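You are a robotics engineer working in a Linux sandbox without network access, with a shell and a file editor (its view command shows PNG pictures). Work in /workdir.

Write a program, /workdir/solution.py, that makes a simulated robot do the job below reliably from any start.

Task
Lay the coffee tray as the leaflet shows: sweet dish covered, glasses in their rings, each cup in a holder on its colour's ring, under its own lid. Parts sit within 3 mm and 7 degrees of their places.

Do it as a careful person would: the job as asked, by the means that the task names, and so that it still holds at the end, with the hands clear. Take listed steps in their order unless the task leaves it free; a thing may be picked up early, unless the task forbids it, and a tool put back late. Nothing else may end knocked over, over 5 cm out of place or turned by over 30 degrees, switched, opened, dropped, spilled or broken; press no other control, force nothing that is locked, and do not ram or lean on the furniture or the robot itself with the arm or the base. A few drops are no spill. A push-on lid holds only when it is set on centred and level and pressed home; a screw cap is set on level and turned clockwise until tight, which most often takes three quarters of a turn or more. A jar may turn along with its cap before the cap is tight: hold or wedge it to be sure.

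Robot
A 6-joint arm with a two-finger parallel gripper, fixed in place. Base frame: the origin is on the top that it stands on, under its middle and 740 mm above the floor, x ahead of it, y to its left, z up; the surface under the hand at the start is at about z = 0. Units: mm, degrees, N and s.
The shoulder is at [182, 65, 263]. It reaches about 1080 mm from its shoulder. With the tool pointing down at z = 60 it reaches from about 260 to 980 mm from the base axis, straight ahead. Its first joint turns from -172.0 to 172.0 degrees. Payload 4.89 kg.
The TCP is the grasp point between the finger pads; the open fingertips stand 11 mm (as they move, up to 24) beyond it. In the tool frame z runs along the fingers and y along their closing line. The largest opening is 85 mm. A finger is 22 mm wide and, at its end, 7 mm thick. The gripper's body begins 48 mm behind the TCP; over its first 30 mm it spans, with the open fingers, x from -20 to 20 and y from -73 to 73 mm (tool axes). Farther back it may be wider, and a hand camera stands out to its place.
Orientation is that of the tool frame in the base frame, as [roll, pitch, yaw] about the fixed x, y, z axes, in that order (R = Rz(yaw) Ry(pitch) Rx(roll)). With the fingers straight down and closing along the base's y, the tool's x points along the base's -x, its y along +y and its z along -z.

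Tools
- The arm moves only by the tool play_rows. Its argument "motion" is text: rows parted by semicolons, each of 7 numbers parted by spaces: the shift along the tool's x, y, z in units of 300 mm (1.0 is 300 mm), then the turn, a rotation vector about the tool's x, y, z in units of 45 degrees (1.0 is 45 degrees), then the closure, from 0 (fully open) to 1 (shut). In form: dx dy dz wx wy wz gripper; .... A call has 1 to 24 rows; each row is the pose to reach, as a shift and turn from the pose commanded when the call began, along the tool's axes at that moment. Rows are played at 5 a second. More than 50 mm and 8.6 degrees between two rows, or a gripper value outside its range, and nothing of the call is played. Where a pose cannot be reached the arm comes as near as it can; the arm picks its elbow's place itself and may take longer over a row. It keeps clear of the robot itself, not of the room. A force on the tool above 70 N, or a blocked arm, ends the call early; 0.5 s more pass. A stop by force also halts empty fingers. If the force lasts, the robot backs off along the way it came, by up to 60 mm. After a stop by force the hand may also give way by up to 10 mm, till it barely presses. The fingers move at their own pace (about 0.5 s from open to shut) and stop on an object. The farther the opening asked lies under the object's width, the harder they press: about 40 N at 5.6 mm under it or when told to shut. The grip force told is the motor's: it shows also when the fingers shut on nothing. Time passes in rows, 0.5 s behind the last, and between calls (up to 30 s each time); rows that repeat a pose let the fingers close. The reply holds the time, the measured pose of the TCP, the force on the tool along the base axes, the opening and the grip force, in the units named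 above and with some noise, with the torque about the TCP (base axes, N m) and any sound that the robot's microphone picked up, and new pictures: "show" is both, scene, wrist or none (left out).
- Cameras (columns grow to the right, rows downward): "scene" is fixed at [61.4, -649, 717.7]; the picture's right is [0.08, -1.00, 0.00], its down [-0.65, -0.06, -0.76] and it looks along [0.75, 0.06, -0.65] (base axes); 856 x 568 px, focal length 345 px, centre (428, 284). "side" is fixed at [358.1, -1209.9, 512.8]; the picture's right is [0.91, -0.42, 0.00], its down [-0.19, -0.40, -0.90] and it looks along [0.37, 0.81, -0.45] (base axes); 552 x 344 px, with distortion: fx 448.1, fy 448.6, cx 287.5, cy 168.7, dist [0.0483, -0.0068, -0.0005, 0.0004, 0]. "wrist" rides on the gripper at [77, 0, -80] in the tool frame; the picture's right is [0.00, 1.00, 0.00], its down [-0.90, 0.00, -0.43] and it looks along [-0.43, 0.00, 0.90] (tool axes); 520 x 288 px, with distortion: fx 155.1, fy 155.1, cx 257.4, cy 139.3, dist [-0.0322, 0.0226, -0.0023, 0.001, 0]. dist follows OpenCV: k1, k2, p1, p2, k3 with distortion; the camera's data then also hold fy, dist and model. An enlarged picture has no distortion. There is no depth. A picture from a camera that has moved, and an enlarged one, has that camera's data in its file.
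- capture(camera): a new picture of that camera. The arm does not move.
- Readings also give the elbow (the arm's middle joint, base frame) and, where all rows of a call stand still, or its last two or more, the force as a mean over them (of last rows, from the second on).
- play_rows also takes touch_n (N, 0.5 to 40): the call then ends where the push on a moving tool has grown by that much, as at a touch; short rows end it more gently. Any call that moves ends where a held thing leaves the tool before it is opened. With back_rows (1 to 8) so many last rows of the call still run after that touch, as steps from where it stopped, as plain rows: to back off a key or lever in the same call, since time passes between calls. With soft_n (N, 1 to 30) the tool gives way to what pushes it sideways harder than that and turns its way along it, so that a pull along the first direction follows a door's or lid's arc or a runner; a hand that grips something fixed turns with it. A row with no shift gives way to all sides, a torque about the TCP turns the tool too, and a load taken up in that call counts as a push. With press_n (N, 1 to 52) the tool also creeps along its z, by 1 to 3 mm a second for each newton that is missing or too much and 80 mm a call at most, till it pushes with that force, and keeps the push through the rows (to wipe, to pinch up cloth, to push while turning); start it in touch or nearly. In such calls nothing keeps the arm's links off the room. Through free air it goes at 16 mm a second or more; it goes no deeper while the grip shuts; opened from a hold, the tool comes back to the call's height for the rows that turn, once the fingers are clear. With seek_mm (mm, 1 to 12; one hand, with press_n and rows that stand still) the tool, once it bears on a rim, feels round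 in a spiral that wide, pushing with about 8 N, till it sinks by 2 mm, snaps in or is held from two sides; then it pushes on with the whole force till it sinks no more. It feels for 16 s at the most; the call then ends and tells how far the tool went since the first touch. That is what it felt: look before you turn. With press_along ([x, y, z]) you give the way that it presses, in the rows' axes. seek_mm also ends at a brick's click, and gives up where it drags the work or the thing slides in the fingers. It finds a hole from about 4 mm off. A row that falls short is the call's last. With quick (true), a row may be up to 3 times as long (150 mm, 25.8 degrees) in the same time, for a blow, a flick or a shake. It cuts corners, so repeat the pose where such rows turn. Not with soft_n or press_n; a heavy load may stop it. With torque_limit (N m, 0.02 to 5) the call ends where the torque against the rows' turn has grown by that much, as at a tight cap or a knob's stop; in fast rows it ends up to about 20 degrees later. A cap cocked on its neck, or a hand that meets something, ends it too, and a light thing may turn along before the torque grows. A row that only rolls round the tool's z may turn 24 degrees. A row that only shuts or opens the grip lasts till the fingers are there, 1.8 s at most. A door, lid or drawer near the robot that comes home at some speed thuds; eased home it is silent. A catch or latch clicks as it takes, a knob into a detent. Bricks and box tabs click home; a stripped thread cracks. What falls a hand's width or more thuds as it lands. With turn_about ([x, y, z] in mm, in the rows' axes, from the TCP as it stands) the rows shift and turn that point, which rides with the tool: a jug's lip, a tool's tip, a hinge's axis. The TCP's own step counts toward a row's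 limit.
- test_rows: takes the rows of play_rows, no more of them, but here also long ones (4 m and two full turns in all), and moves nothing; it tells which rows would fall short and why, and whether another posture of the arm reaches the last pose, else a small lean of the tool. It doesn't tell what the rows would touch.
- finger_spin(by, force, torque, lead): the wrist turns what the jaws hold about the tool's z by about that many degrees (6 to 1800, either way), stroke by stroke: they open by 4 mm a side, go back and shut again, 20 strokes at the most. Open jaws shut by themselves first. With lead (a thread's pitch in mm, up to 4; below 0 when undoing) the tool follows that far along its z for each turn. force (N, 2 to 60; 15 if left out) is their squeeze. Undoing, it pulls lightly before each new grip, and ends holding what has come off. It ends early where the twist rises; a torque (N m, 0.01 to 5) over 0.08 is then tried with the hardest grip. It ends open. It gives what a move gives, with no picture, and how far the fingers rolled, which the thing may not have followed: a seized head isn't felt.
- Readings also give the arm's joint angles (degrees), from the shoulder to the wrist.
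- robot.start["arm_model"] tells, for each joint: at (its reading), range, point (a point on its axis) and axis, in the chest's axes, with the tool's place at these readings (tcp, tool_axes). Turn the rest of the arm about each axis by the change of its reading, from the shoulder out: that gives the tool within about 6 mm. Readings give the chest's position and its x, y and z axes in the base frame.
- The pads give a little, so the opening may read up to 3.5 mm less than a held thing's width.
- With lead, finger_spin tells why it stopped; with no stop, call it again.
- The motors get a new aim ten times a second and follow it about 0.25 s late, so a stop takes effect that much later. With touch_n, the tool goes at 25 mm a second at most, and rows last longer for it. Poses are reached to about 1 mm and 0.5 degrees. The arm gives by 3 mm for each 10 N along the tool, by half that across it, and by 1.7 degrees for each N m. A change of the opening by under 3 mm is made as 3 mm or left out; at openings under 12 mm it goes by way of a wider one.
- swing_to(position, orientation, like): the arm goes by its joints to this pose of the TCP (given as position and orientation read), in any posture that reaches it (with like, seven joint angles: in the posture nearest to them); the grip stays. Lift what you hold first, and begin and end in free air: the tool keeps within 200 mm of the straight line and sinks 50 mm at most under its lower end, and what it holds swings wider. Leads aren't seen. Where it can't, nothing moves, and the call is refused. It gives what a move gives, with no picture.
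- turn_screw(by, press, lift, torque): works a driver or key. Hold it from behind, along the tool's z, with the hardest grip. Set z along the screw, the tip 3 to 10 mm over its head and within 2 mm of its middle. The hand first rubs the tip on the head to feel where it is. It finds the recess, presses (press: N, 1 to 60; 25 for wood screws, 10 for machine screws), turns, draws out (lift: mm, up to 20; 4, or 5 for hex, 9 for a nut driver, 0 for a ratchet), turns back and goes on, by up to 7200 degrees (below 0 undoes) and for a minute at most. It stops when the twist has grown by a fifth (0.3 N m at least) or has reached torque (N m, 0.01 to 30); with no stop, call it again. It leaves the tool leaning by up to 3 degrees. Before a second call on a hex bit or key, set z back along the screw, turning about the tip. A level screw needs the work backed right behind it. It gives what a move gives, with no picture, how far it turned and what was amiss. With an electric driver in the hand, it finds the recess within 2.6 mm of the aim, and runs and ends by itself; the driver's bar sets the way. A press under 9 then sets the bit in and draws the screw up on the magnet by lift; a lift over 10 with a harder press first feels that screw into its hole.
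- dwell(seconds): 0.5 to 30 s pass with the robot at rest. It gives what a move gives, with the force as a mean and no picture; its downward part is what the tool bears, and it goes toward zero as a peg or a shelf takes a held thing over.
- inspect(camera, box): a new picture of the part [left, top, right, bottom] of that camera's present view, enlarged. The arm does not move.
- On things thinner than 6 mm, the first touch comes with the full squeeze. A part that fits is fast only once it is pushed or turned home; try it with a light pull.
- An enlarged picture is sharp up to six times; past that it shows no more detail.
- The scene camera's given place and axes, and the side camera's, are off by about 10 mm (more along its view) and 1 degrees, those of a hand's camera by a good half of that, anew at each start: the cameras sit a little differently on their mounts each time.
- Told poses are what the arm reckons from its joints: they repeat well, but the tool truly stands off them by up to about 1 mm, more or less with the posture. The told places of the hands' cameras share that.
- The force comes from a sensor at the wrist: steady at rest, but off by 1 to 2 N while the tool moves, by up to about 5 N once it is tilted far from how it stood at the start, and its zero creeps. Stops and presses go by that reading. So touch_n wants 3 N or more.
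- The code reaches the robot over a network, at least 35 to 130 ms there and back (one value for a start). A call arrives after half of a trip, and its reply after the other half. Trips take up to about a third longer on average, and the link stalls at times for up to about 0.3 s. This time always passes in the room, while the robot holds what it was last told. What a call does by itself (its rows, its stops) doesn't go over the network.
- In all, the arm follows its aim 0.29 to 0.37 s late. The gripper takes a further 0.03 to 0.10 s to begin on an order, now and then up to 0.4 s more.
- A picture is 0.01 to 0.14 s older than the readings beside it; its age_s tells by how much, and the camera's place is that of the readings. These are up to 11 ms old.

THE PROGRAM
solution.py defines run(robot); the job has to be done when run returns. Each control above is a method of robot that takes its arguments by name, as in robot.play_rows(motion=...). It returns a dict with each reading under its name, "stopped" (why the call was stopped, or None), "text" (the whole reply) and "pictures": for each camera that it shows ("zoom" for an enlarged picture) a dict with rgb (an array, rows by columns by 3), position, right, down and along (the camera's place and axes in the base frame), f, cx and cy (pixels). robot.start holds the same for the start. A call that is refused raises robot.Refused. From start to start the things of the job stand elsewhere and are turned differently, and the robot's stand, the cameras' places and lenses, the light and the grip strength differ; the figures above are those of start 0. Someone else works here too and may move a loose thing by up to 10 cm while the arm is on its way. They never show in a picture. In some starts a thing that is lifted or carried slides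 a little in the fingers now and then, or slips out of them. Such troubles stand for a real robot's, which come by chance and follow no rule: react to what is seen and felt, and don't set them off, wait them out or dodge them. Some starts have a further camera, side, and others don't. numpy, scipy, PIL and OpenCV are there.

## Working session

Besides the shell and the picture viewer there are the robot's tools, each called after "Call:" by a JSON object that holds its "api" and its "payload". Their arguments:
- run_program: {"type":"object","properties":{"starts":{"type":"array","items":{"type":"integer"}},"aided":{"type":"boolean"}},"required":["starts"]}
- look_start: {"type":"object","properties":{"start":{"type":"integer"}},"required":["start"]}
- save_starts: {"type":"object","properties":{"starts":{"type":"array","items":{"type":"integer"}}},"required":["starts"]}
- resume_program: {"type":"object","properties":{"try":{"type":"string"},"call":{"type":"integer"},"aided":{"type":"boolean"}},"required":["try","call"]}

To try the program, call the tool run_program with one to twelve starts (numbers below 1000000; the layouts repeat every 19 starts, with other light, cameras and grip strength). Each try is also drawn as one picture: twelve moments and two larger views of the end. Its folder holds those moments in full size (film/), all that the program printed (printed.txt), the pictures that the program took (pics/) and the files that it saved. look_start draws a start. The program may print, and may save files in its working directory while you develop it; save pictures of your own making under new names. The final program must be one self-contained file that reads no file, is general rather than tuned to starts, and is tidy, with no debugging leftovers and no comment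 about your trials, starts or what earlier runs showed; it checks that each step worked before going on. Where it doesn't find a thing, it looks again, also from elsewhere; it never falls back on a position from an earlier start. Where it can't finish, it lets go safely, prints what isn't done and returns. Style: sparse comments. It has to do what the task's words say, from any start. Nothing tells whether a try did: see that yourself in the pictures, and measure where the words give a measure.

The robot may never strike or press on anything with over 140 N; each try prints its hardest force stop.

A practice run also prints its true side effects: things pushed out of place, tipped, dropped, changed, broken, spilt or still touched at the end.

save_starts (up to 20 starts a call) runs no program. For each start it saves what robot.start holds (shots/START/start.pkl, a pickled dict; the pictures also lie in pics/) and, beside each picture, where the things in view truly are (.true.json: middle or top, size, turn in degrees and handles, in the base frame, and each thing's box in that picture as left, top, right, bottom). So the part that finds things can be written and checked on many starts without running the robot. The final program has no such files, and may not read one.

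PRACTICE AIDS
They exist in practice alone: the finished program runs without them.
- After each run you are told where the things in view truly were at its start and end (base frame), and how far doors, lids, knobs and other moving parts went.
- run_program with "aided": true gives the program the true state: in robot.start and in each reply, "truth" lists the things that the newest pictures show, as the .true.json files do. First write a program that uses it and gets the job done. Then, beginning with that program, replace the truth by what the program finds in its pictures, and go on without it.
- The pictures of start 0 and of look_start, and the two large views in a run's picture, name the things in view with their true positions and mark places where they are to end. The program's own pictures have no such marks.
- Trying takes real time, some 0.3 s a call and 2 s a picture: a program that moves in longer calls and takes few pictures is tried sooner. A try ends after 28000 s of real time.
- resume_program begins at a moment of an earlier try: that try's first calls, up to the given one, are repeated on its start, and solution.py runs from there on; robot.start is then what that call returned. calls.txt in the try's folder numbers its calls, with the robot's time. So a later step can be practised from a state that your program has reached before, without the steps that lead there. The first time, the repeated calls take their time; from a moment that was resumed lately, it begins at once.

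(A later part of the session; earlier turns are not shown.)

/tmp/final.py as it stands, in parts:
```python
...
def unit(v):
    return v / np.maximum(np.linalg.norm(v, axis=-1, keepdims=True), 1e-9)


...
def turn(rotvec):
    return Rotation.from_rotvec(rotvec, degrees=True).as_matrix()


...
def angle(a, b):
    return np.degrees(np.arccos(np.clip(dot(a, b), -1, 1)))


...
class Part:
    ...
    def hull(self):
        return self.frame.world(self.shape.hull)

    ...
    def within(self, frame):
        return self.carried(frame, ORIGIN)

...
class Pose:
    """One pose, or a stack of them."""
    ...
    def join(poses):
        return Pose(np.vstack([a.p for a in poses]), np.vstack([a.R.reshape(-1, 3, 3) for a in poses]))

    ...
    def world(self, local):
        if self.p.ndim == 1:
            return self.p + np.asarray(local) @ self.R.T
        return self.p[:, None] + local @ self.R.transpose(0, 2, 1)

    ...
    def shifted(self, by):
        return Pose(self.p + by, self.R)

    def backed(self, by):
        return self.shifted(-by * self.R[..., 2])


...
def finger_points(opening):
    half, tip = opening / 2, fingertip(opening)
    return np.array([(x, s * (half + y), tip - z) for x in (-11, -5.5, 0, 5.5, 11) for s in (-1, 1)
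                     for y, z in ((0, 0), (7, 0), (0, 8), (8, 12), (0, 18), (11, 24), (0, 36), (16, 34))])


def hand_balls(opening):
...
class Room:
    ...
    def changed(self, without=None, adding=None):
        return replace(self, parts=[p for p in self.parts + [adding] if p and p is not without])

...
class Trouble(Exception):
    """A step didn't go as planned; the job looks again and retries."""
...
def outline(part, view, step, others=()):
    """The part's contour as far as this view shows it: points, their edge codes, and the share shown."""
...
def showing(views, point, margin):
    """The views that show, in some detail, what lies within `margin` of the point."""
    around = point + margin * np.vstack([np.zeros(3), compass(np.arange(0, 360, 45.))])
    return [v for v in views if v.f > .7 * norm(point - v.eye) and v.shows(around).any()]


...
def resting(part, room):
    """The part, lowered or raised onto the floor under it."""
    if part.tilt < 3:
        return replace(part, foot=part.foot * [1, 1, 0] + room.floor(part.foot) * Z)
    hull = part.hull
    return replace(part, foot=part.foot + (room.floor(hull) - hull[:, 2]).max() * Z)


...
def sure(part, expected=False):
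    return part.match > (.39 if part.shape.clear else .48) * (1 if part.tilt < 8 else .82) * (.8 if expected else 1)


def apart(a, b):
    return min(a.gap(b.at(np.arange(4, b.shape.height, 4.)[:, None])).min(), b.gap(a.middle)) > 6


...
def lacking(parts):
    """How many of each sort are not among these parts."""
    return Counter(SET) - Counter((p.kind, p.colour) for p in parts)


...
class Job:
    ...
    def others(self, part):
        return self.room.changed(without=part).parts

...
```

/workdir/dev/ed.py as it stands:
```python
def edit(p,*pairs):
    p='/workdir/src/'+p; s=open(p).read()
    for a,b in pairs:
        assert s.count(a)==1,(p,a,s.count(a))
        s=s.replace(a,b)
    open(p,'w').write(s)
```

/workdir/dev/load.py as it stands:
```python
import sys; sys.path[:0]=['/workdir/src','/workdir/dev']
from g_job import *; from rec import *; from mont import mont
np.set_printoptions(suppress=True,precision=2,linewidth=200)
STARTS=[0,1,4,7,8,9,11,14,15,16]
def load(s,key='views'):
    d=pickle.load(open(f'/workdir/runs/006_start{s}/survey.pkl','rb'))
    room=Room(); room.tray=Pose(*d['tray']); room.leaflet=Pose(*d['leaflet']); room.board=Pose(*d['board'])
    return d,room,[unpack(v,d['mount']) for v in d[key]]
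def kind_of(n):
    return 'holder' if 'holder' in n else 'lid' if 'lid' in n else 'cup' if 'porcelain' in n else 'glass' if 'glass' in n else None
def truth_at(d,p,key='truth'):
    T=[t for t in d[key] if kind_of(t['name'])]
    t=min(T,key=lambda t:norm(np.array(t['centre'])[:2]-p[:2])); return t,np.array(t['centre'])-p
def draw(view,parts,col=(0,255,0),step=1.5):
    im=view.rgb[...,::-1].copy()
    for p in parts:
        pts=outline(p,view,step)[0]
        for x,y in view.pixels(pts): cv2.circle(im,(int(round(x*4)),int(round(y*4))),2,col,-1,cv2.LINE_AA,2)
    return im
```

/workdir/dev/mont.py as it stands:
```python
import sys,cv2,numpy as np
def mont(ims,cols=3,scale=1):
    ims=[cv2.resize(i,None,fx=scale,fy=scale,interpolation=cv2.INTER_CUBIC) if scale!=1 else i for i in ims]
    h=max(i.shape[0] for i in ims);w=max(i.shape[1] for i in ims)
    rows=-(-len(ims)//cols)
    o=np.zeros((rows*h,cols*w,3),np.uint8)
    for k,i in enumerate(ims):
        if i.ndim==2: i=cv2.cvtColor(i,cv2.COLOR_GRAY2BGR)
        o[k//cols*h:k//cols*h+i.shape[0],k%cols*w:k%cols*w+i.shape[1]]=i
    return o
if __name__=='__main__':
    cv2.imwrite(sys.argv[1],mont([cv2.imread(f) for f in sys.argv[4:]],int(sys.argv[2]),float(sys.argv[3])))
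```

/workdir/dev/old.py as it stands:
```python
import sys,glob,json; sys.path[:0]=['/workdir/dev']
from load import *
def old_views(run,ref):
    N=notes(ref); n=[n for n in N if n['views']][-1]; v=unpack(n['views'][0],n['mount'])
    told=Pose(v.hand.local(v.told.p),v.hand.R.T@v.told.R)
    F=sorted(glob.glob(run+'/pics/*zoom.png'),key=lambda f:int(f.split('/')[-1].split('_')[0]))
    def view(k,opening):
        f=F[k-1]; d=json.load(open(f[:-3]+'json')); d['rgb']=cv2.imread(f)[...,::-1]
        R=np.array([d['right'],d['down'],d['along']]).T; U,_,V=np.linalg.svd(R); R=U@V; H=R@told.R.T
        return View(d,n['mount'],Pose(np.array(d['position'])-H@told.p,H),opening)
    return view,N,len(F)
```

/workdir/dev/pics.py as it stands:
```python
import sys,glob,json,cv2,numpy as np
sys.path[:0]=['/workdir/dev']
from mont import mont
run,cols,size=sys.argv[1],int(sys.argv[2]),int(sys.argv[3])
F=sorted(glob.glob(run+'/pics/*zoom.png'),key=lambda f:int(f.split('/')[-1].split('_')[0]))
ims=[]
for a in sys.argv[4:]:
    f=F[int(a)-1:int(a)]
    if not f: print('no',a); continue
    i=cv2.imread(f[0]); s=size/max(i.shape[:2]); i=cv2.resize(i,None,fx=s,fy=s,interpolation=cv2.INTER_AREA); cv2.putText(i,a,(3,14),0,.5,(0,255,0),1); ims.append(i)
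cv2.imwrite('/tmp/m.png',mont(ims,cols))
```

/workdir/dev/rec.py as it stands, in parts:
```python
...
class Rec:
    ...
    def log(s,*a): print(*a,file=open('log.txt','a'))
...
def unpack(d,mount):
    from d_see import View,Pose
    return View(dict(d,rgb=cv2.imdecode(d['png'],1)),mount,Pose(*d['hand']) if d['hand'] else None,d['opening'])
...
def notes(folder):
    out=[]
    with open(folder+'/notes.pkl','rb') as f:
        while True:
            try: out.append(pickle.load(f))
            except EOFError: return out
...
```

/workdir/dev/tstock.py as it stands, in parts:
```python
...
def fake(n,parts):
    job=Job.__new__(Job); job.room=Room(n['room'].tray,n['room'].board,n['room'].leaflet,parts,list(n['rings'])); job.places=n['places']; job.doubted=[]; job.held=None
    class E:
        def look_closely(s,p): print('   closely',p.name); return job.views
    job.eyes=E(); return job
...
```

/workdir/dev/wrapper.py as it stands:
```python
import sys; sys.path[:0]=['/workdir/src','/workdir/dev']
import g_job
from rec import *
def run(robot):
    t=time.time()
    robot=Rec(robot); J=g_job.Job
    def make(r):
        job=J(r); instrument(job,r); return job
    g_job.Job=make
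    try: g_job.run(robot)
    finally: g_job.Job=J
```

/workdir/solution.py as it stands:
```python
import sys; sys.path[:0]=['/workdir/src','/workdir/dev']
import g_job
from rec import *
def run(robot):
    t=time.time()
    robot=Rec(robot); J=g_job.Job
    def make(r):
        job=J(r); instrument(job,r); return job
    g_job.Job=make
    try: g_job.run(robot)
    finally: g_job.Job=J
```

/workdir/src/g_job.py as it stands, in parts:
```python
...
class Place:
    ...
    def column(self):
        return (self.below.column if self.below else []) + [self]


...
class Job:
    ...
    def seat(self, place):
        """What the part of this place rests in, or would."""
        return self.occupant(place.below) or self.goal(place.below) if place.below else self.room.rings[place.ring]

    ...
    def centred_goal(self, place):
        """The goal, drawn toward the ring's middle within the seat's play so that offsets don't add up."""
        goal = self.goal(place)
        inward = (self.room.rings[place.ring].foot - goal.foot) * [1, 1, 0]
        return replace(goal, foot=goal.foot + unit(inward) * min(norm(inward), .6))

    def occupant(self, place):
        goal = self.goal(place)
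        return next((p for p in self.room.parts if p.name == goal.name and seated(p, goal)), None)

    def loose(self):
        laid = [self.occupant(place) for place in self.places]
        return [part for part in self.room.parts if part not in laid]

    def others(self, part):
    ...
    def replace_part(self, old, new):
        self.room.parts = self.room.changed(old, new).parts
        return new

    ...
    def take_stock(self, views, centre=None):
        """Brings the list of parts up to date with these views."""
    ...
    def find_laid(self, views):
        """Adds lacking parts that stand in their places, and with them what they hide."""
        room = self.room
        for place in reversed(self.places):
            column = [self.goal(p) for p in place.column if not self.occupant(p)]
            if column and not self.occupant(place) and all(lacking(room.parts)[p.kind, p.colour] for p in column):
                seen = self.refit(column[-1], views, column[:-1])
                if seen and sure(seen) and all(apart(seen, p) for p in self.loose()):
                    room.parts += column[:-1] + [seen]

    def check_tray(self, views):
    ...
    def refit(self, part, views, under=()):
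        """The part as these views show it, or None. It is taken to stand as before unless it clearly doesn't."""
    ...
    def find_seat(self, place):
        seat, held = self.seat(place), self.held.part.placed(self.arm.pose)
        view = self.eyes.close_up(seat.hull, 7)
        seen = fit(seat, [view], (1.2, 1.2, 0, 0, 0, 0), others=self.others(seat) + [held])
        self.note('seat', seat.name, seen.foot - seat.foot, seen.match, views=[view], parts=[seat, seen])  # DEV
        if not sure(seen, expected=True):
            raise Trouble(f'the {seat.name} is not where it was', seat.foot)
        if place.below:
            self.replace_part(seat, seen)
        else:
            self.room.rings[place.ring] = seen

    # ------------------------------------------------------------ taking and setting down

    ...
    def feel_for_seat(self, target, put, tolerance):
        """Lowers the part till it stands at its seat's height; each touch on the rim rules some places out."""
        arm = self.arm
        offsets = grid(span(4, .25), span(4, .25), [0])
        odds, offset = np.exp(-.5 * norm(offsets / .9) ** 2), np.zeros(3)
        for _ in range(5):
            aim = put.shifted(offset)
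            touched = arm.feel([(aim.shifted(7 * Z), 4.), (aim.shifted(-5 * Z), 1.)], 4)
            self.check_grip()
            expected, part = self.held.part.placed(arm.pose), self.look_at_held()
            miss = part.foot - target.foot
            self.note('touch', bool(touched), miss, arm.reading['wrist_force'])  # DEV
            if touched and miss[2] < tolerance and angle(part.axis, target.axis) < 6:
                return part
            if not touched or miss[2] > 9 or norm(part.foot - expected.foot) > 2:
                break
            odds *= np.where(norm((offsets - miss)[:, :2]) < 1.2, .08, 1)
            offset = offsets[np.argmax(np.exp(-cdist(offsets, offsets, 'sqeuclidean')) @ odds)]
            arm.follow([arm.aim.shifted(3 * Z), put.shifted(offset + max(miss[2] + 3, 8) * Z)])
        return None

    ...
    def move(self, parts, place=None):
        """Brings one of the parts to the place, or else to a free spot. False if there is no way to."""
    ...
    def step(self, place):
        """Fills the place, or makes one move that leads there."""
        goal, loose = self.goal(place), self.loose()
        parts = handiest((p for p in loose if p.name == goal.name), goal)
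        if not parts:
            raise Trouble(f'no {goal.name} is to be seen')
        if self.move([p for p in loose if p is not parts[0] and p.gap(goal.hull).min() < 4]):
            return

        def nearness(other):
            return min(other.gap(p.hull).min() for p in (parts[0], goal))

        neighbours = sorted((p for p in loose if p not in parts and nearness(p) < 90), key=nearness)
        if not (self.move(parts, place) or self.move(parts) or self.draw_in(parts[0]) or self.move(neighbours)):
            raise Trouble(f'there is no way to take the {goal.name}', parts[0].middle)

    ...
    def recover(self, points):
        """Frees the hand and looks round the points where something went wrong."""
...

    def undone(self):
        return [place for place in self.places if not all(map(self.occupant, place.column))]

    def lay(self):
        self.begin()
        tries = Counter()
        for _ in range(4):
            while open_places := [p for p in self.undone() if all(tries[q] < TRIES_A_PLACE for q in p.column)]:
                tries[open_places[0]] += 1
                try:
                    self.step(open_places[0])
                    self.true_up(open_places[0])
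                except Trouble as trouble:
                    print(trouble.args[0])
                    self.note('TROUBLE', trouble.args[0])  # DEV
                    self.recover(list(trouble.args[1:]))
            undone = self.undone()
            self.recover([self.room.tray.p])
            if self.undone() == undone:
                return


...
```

```bash
cd /workdir && cat > /tmp/t191.py <<'E'
import sys; sys.path[:0]=['/workdir/dev']
from old import *
view,N,_=old_views('runs/039_start191','runs/040_start191'); room=N[-1]['room'].changed(); room.parts=[]
ims=[]
for k in list(range(137,146))+[178,179,180]:
    v=view(k,53); h=v.hand
    best=None
    for dz,dd,pitch in product((-6,0,6),(0,8,16),(-15,0,15)):
        ax=h.R@turn(pitch*Y)@(-X)
        p=Part('holder',h.p+h.R[:,2]*(dd)-ax*(36+dz),ax)
        p=fit(p,[v],(3,1,3,2,5,2),axes=h.R); 
        if best is None or p.match>best.match: best=p
    c,r=hand_balls(53); w=best.within(h)
    print(k,'z %.1f'%h.p[2],'lean %.1f'%angle(h.R[:,2],-Z),'foot',best.foot,'tilt %.1f m %.2f'%(best.tilt,best.match),'in hand',w.foot,w.axis,'low %.1f'%best.hull[:,2].min(),'tips %.1f'%h.world(finger_points(53))[:,2].min())
    ims.append(draw(v,[best],step=4))
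for k in (135,136):
    v=view(k,67); h=v.hand; best=None
    for dx,dy,yaw in product((-8,0,8),(-8,0,8),(0,)):
        p=resting(Part('holder',np.array([242.3+dx,-353.6+dy,18]),unit(np.array([226,-340,23.])-[242.3,-353.6,18.5])),room)
        p=fit(p,[v],(3,3,1,3,3,6))
        if best is None or p.match>best.match: best=p
    print(k,h.p,angle(h.R[:,2],-Z),best.foot,best.tilt,best.match,best.within(h).foot,best.within(h).axis)
cv2.imwrite('/tmp/m.png',mont([cv2.resize(i,None,fx=.8,fy=.8,interpolation=cv2.INTER_AREA) for i in ims[:4]+ims[-2:]],3))
E
python /tmp/t191.py
```

```text
137 z 98.8 lean 8.0 foot [ 252.27 -406.31   77.35] tilt 75.2 m 0.51 in hand [37.42 -1.16 19.88] [-0.98  0.02 -0.21] low 60.0 tips 73.6
138 z 50.4 lean 8.1 foot [ 251.89 -405.92   30.43] tilt 77.7 m 0.54 in hand [38.73 -1.15 18.29] [-0.99  0.01 -0.17] low 12.3 tips 25.1
139 z 99.5 lean 8.0 foot [ 252.42 -406.63   78.31] tilt 75.2 m 0.50 in hand [37.59 -1.12 19.61] [-0.98  0.02 -0.21] low 61.0 tips 74.3
140 z 50.1 lean 8.0 foot [ 251.31 -405.29   30.43] tilt 77.8 m 0.52 in hand [38.69 -1.04 18.05] [-0.99  0.01 -0.16] low 12.2 tips 24.9
141 z 99.6 lean 8.0 foot [ 252.   -406.48   78.79] tilt 75.8 m 0.49 in hand [37.83 -1.09 19.21] [-0.98  0.02 -0.2 ] low 61.4 tips 74.4
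142 z 50.0 lean 8.0 foot [ 251.39 -404.58   30.37] tilt 77.9 m 0.53 in hand [38.79 -1.05 17.94] [-0.99  0.02 -0.16] low 12.1 tips 24.7
143 z 99.5 lean 22.0 foot [ 241.59 -415.09   79.9 ] tilt 77.1 m 0.51 in hand [38.89 -1.19 17.96] [-0.99  0.02 -0.17] low 62.1 tips 67.4
144 z 49.9 lean 22.1 foot [ 241.78 -413.91   30.58] tilt 77.4 m 0.55 in hand [38.95 -1.25 17.69] [-0.99  0.02 -0.16] low 12.6 tips 17.7
145 z 99.4 lean 22.0 foot [ 241.43 -414.22   80.08] tilt 77.5 m 0.51 in hand [38.83 -1.22 17.64] [-0.99  0.01 -0.16] low 62.1 tips 67.3
178 z 49.6 lean 7.9 foot [ 242.96 -449.65   30.37] tilt 78.3 m 0.57 in hand [39.04 -1.29 16.93] [-0.99  0.01 -0.14] low 11.9 tips 24.4
179 z 99.0 lean 3.2 foot [ 275.86 -411.01   79.79] tilt 77.5 m 0.49 in hand [39.07 -1.33 17.03] [-0.99  0.01 -0.16] low 61.8 tips 77.7
180 z 49.8 lean 3.2 foot [ 278.22 -412.23   30.71] tilt 78.1 m 0.51 in hand [39.02 -1.38 16.9 ] [-0.99  0.02 -0.15] low 12.3 tips 28.5
135 [ 186.94 -357.4   115.08] 27.656235233971113 [ 245.51 -350.09   17.57] 78.60232308505948 0.46749373704266495 [ 37.38  -0.84 107.68] [-0.99 -0.01 -0.14]
136 [ 202.41 -337.39   71.27] 27.485032161877154 [ 245.29 -350.17   17.73] 78.72657400571258 0.4641488356905804 [38.01  0.43 58.51] [-0.98 -0.   -0.18]
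```

View /tmp/m.png

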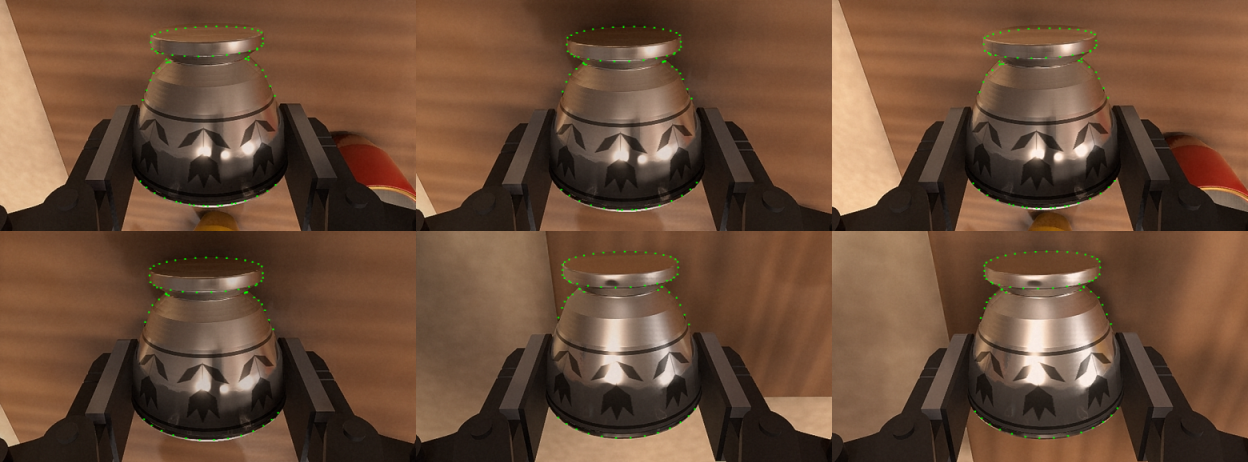

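```bash
cd /workdir && awk '$4=="inspect"{n++; printf "%d:%d@%d ", n,$1,$2}' runs/039_start194/calls.txt | tr ' ' '\n' | awk -F@ '$2>690 && $2<860' | awk -F@ '$2!=p{printf "%s ",$0} {p=$2}'; echo; grep -v '  refit' runs/040_start194/log.txt | awk '/^MOVE/{f=($0~/yellow lid/)} f' | cut -c1-150
```

```text
167:476@695 168:477@696 169:480@702 170:484@706 171:486@709 172:489@712 173:497@727 175:501@732 176:505@737 177:507@740 178:510@743 179:518@757 180:519@758 181:522@763 182:526@768 183:528@800 184:533@810 188:538@814 192:543@819 193:545@823 194:547@827 195:549@830 196:551@838 200:556@841 204:561@845 208:566@849 212:571@853 216:576@858 
MOVE yellow lid [864.5 -24.5 12.0] 0.00 lean 0.00 cost 0.00 True #467 t687
look yellow lid [0.2 -0.2 0.0] 0.00 0.69 #469 t690
look yellow lid [-0.3 0.2 0.0] 0.00 0.64 #472 t693
grip 13.80 13.60 31.20 [0.7 -0.2 0.6] #475 t698
carry [32.4 63.0 63.0 117.5] len 210.12 #476 t699
held [0.3 -0.8 -0.0] 0.58 free [0.6 -0.9 -0.2] 0.32 0.61 #480 t707
seat yellow cup [-0.7 -0.8 0.0] 0.66 #481 t707
held [-0.1 0.1 0.0] 0.56 free [-0.1 0.3 1.1] 1.24 0.58 #484 t714
touch True [-1.2 0.2 0.4] [0.7 0.0 0.3] #484 t714
look yellow lid [0.0 -0.1 0.0] 0.00 0.60 #488 t718
stock 18 {} #500 t728
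```

```bash
cd /workdir && python dev/pics.py runs/039_start194 8 165 $(seq 172 195); cat > /tmp/t194.py <<'E'
import sys; sys.path[:0]=['/workdir/dev']
from old import *
view,N,n=old_views('runs/039_start194','runs/040_start194')
for k in list(range(176,184))+[184,188,192,193,194,195]:
    h=view(k,28).hand; print(k,h.p,'lean %.0f'%angle(h.R[:,2],-Z))
E
python /tmp/t194.py
```

```text
176 [ 619.02 -370.69  193.58] lean 0
177 [863.23 -24.67 148.68] lean 0
178 [862.66 -24.86  88.99] lean 0
179 [ 788.58 -191.35  169.68] lean 0
180 [ 788.59 -191.36  169.68] lean 0
181 [ 778.69 -209.99  122.17] lean 0
182 [ 778.89 -209.69  192.18] lean 0
183 [ 780.01 -213.25  170.46] lean 0
184 [ 784.9  -185.56  217.32] lean 2
188 [ 753.65 -213.07  217.02] lean 2
192 [ 533.92 -299.64  159.52] lean 0
193 [ 549.29 -266.18  158.88] lean 0
194 [ 792.59 -231.86  148.26] lean 0
195 [ 800.9  -195.98  148.13] lean 0
```

View /tmp/m.png

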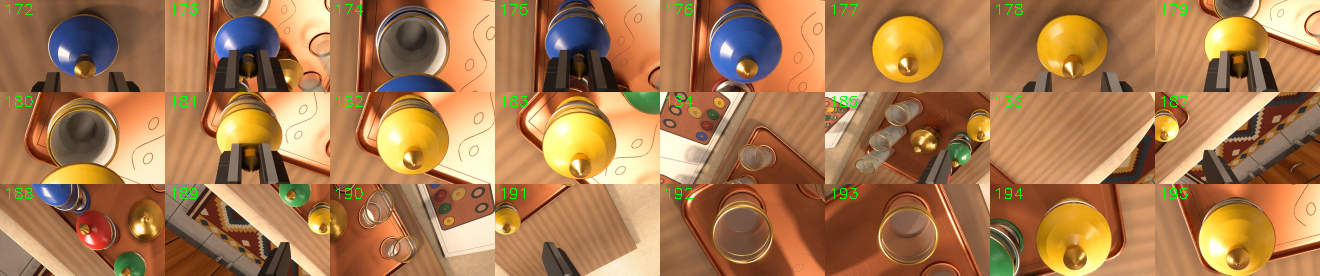

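```bash
cd /workdir && python - <<'E'
import sys; sys.path[:0]=['dev']
from ed import edit
edit('g_job.py',
("""    def occupant(self, place):
        goal = self.goal(place)
""","""    def occupant(self, place):
        goal = self.centred_goal(place)
"""),
("""    def loose(self):
        laid = [self.occupant(place) for place in self.places]
        return [part for part in self.room.parts if part not in laid]
""","""    def done(self, place):
        return all(map(self.occupant, place.column))

    def undone(self):
        return [place for place in self.places if not self.done(place)]

    def loose(self):
        laid = [self.occupant(place) for place in self.places if self.done(place)]
        return [part for part in self.room.parts if part not in laid]
"""),
("""    def undone(self):
        return [place for place in self.places if not all(map(self.occupant, place.column))]

""",""),
("""            if column and not self.occupant(place) and all(lacking(room.parts)[p.kind, p.colour] for p in column):
                seen = self.refit(column[-1], views, column[:-1])
                if seen and sure(seen) and all(apart(seen, p) for p in self.loose()):
                    room.parts += column[:-1] + [seen]
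""","""            if not column or not all(lacking(room.parts)[p.kind, p.colour] for p in column):
                continue
            if self.occupant(place):
                room.parts += column
            else:
                seen = self.refit(column[-1], views, column[:-1])
                if seen and sure(seen) and all(apart(seen, p) for p in self.loose()):
                    room.parts += column[:-1] + [seen]
"""),
("""        if place.below:
            self.replace_part(seat, seen)
        else:
""","""        if place.below:
            self.replace_part(seat, seen)
            if not self.done(place.below):
                raise Trouble(f'the {seat.name} is off its place', seat.foot)
        else:
"""),
("""(aim.shifted(-5 * Z), 1.)], 4)""","""(aim.shifted(-(5 + tolerance) * Z), 1.)], 4)"""),
("""        if self.move([p for p in loose if p is not parts[0] and p.gap(goal.hull).min() < 4]):
            return
""","""        shaft = np.vstack([goal.hull, goal.hull + 40 * Z])
        in_the_way = [p for p in loose if p is not parts[0] and p.gap(shaft).min() < 4]
        if self.move(sorted(in_the_way, key=lambda p: -p.foot[2])):
            return
"""))
E
cat > /tmp/tlogic.py <<'E'
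import sys; sys.path[:0]=['/workdir/dev']
from load import *
from tstock import fake
n=notes('runs/040_start194')[-1]
def fresh():
    job=fake(n,[replace(p) for p in n['room'].parts]); job.note=lambda *a,**k:None
    class A: aim=Pose(*n['views'][-1]['hand'])
    job.arm=A(); job.views=[unpack(v,n['mount']) for v in n['views']]; job.out=[]
    def take(part,plan): job.replace_part(part,None); job.arm.aim=plan.take
    def set_down(target,put,place=None): job.room.parts.append(target); job.arm.aim=put.backed(70); job.out.append(('put ' if place else 'park ')+target.name)
    job.take,job.set_down=take,set_down
    return job
for kind in ('cup','holder','dish'):
    job=fresh(); pl=[p for p in job.places if p.kind==kind][-1]; job.occupant(pl).foot+=[3.6,0,0]
    t=time.time(); u=[job.goal(p).name for p in job.undone()]
    while job.undone() and len(job.out)<8: job.step(job.undone()[0])
    print(kind,u,job.out,'%.0fs'%(time.time()-t)); n=notes('runs/040_start194')[-1]
for kinds in (('cup',),('holder',),('cup','holder'),('lid','cup','holder'),('dish',)):
    job=fresh(); gone=[job.occupant([p for p in job.places if p.kind==k][-1]) for k in kinds]
    job.room.parts=[p for p in job.room.parts if p not in gone]; t=time.time()
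    job.take_stock(job.views,job.room.tray.p); print('without',kinds,len(job.room.parts),[job.goal(p).name for p in job.undone()],'%.0fs'%(time.time()-t))
E
python /tmp/tlogic.py
```

```text
cup ['yellow cup', 'yellow lid'] ['park yellow lid', 'put yellow cup', 'put yellow lid'] 1s
holder ['holder', 'yellow cup', 'yellow lid'] ['park yellow lid', 'park yellow cup', 'put holder', 'put yellow cup', 'put yellow lid'] 1s
dish ['dish', 'cover'] ['park cover', 'put dish', 'put cover'] 1s
without ('cup',) 18 [] 3s
without ('holder',) 18 [] 3s
without ('cup', 'holder') 18 [] 3s
without ('lid', 'cup', 'holder') 16 ['yellow cup', 'yellow lid'] 8s
without ('dish',) 18 [] 2s
```

```bash
cd /workdir && cat > /tmp/tlogic2.py <<'E'
import sys,glob; sys.path[:0]=['/workdir/dev']
from load import *
from tstock import fake
for r in sorted(glob.glob('runs/03[78]_*')+glob.glob('runs/040_*')):
    n=notes(r)[-1]; job=fake(n,list(n['room'].parts)); job.note=lambda *a,**k:None
    V=[unpack(v,n['mount']) for v in n['views']]; out=[]
    for pl in job.places:
        if pl.kind in('lid','cover','glass'):
            p=job.occupant(pl); job.refit(p,V); out.append('%s %.2f/%.1f'%(pl.kind[0],job.last.match,sum(outline(p, v, 5, job.others(p))[2] for v in showing(V, p.middle, 10))))
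    print(r[5:],len(V),' '.join(out))
E
python /tmp/tlogic2.py
```

```text
037_start103 8 c 0.51/3.1 g 0.67/2.6 g 0.62/2.8 g 0.57/2.0 g 0.62/2.7 l 0.56/1.2 l 0.60/2.3 l 0.61/2.0 l 0.64/1.4
037_start106 8 c 0.54/3.1 g 0.63/2.4 g 0.62/1.9 g 0.64/2.5 g 0.62/1.4 l 0.60/1.3 l 0.58/0.8 l 0.65/1.9 l 0.48/0.8
037_start110 8 c 0.46/3.2 g 0.63/2.4 g 0.60/2.3 g 0.58/2.0 g 0.60/2.6 l 0.44/1.8 l 0.55/2.1 l 0.60/2.1 l 0.55/1.7
037_start117 8 c 0.46/3.2 g 0.66/2.8 g 0.61/2.8 g 0.57/2.0 g 0.62/2.7 l 0.49/1.2 l 0.52/2.3 l 0.58/1.9 l 0.63/1.7
037_start84 8 c 0.60/3.1 g 0.59/2.3 g 0.59/1.9 g 0.62/2.0 g 0.61/1.5 l 0.59/1.3 l 0.54/1.2 l 0.65/2.0 l 0.40/0.6
037_start87 8 c 0.57/3.2 g 0.68/2.4 g 0.65/1.9 g 0.67/2.5 g 0.64/1.8 l 0.60/1.3 l 0.61/1.2 l 0.69/1.7 l 0.41/0.6
038_start105 8 c 0.47/3.1 g 0.64/2.6 g 0.59/2.9 g 0.59/1.8 g 0.60/2.5 l 0.44/0.7 l 0.53/2.5 l 0.57/1.9 l 0.64/1.4
038_start84 8 c 0.58/3.1 g 0.60/2.3 g 0.59/1.9 g 0.63/2.0 g 0.62/1.5 l 0.57/1.3 l 0.56/1.2 l 0.65/2.0 l 0.39/0.6
040_start191 8 c 0.55/3.1 g 0.68/2.6 g 0.65/2.9 g 0.64/2.0 g 0.66/2.6 l 0.53/0.8 l 0.57/2.4 l 0.59/1.8 l 0.65/1.4
040_start194 8 c 0.49/3.1 g 0.65/2.3 g 0.62/1.9 g 0.67/2.0 g 0.65/1.9 l 0.58/1.3 l 0.58/1.5 l 0.69/2.0 l 0.46/0.5
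```

```bash
cd /workdir && python - <<'E'
import sys; sys.path[:0]=['dev']
from ed import edit
edit('g_job.py',
("""            self.recover([self.room.tray.p])
""","""            self.recover([self.room.tray.world(u * X) for u in (-60, 60)])
"""))
E
cat > dev/summ.py <<'E'
import sys,re
for r in sys.argv[1:]:
    L=open(r+'/log.txt').read().split('\n')
    print(r[5:],'moves',sum(l.startswith('MOVE') for l in L),'leant',sum('leant' in l for l in L),'odd',[l[:110] for l in L if l.startswith('!!') and not re.search('touch|push',l)][:3],'notouch',sum(l.startswith('touch False') for l in L))
E
cmp solution.py dev/wrapper.py && python /tmp/tlogic.py | head -3
```

```text
cup ['yellow cup', 'yellow lid'] ['park yellow lid', 'put yellow cup', 'put yellow lid'] 0s
holder ['holder', 'yellow cup', 'yellow lid'] ['park yellow lid', 'park yellow cup', 'put holder', 'put yellow cup', 'put yellow lid'] 1s
dish ['dish', 'cover'] ['park cover', 'put dish', 'put cover'] 1s
```

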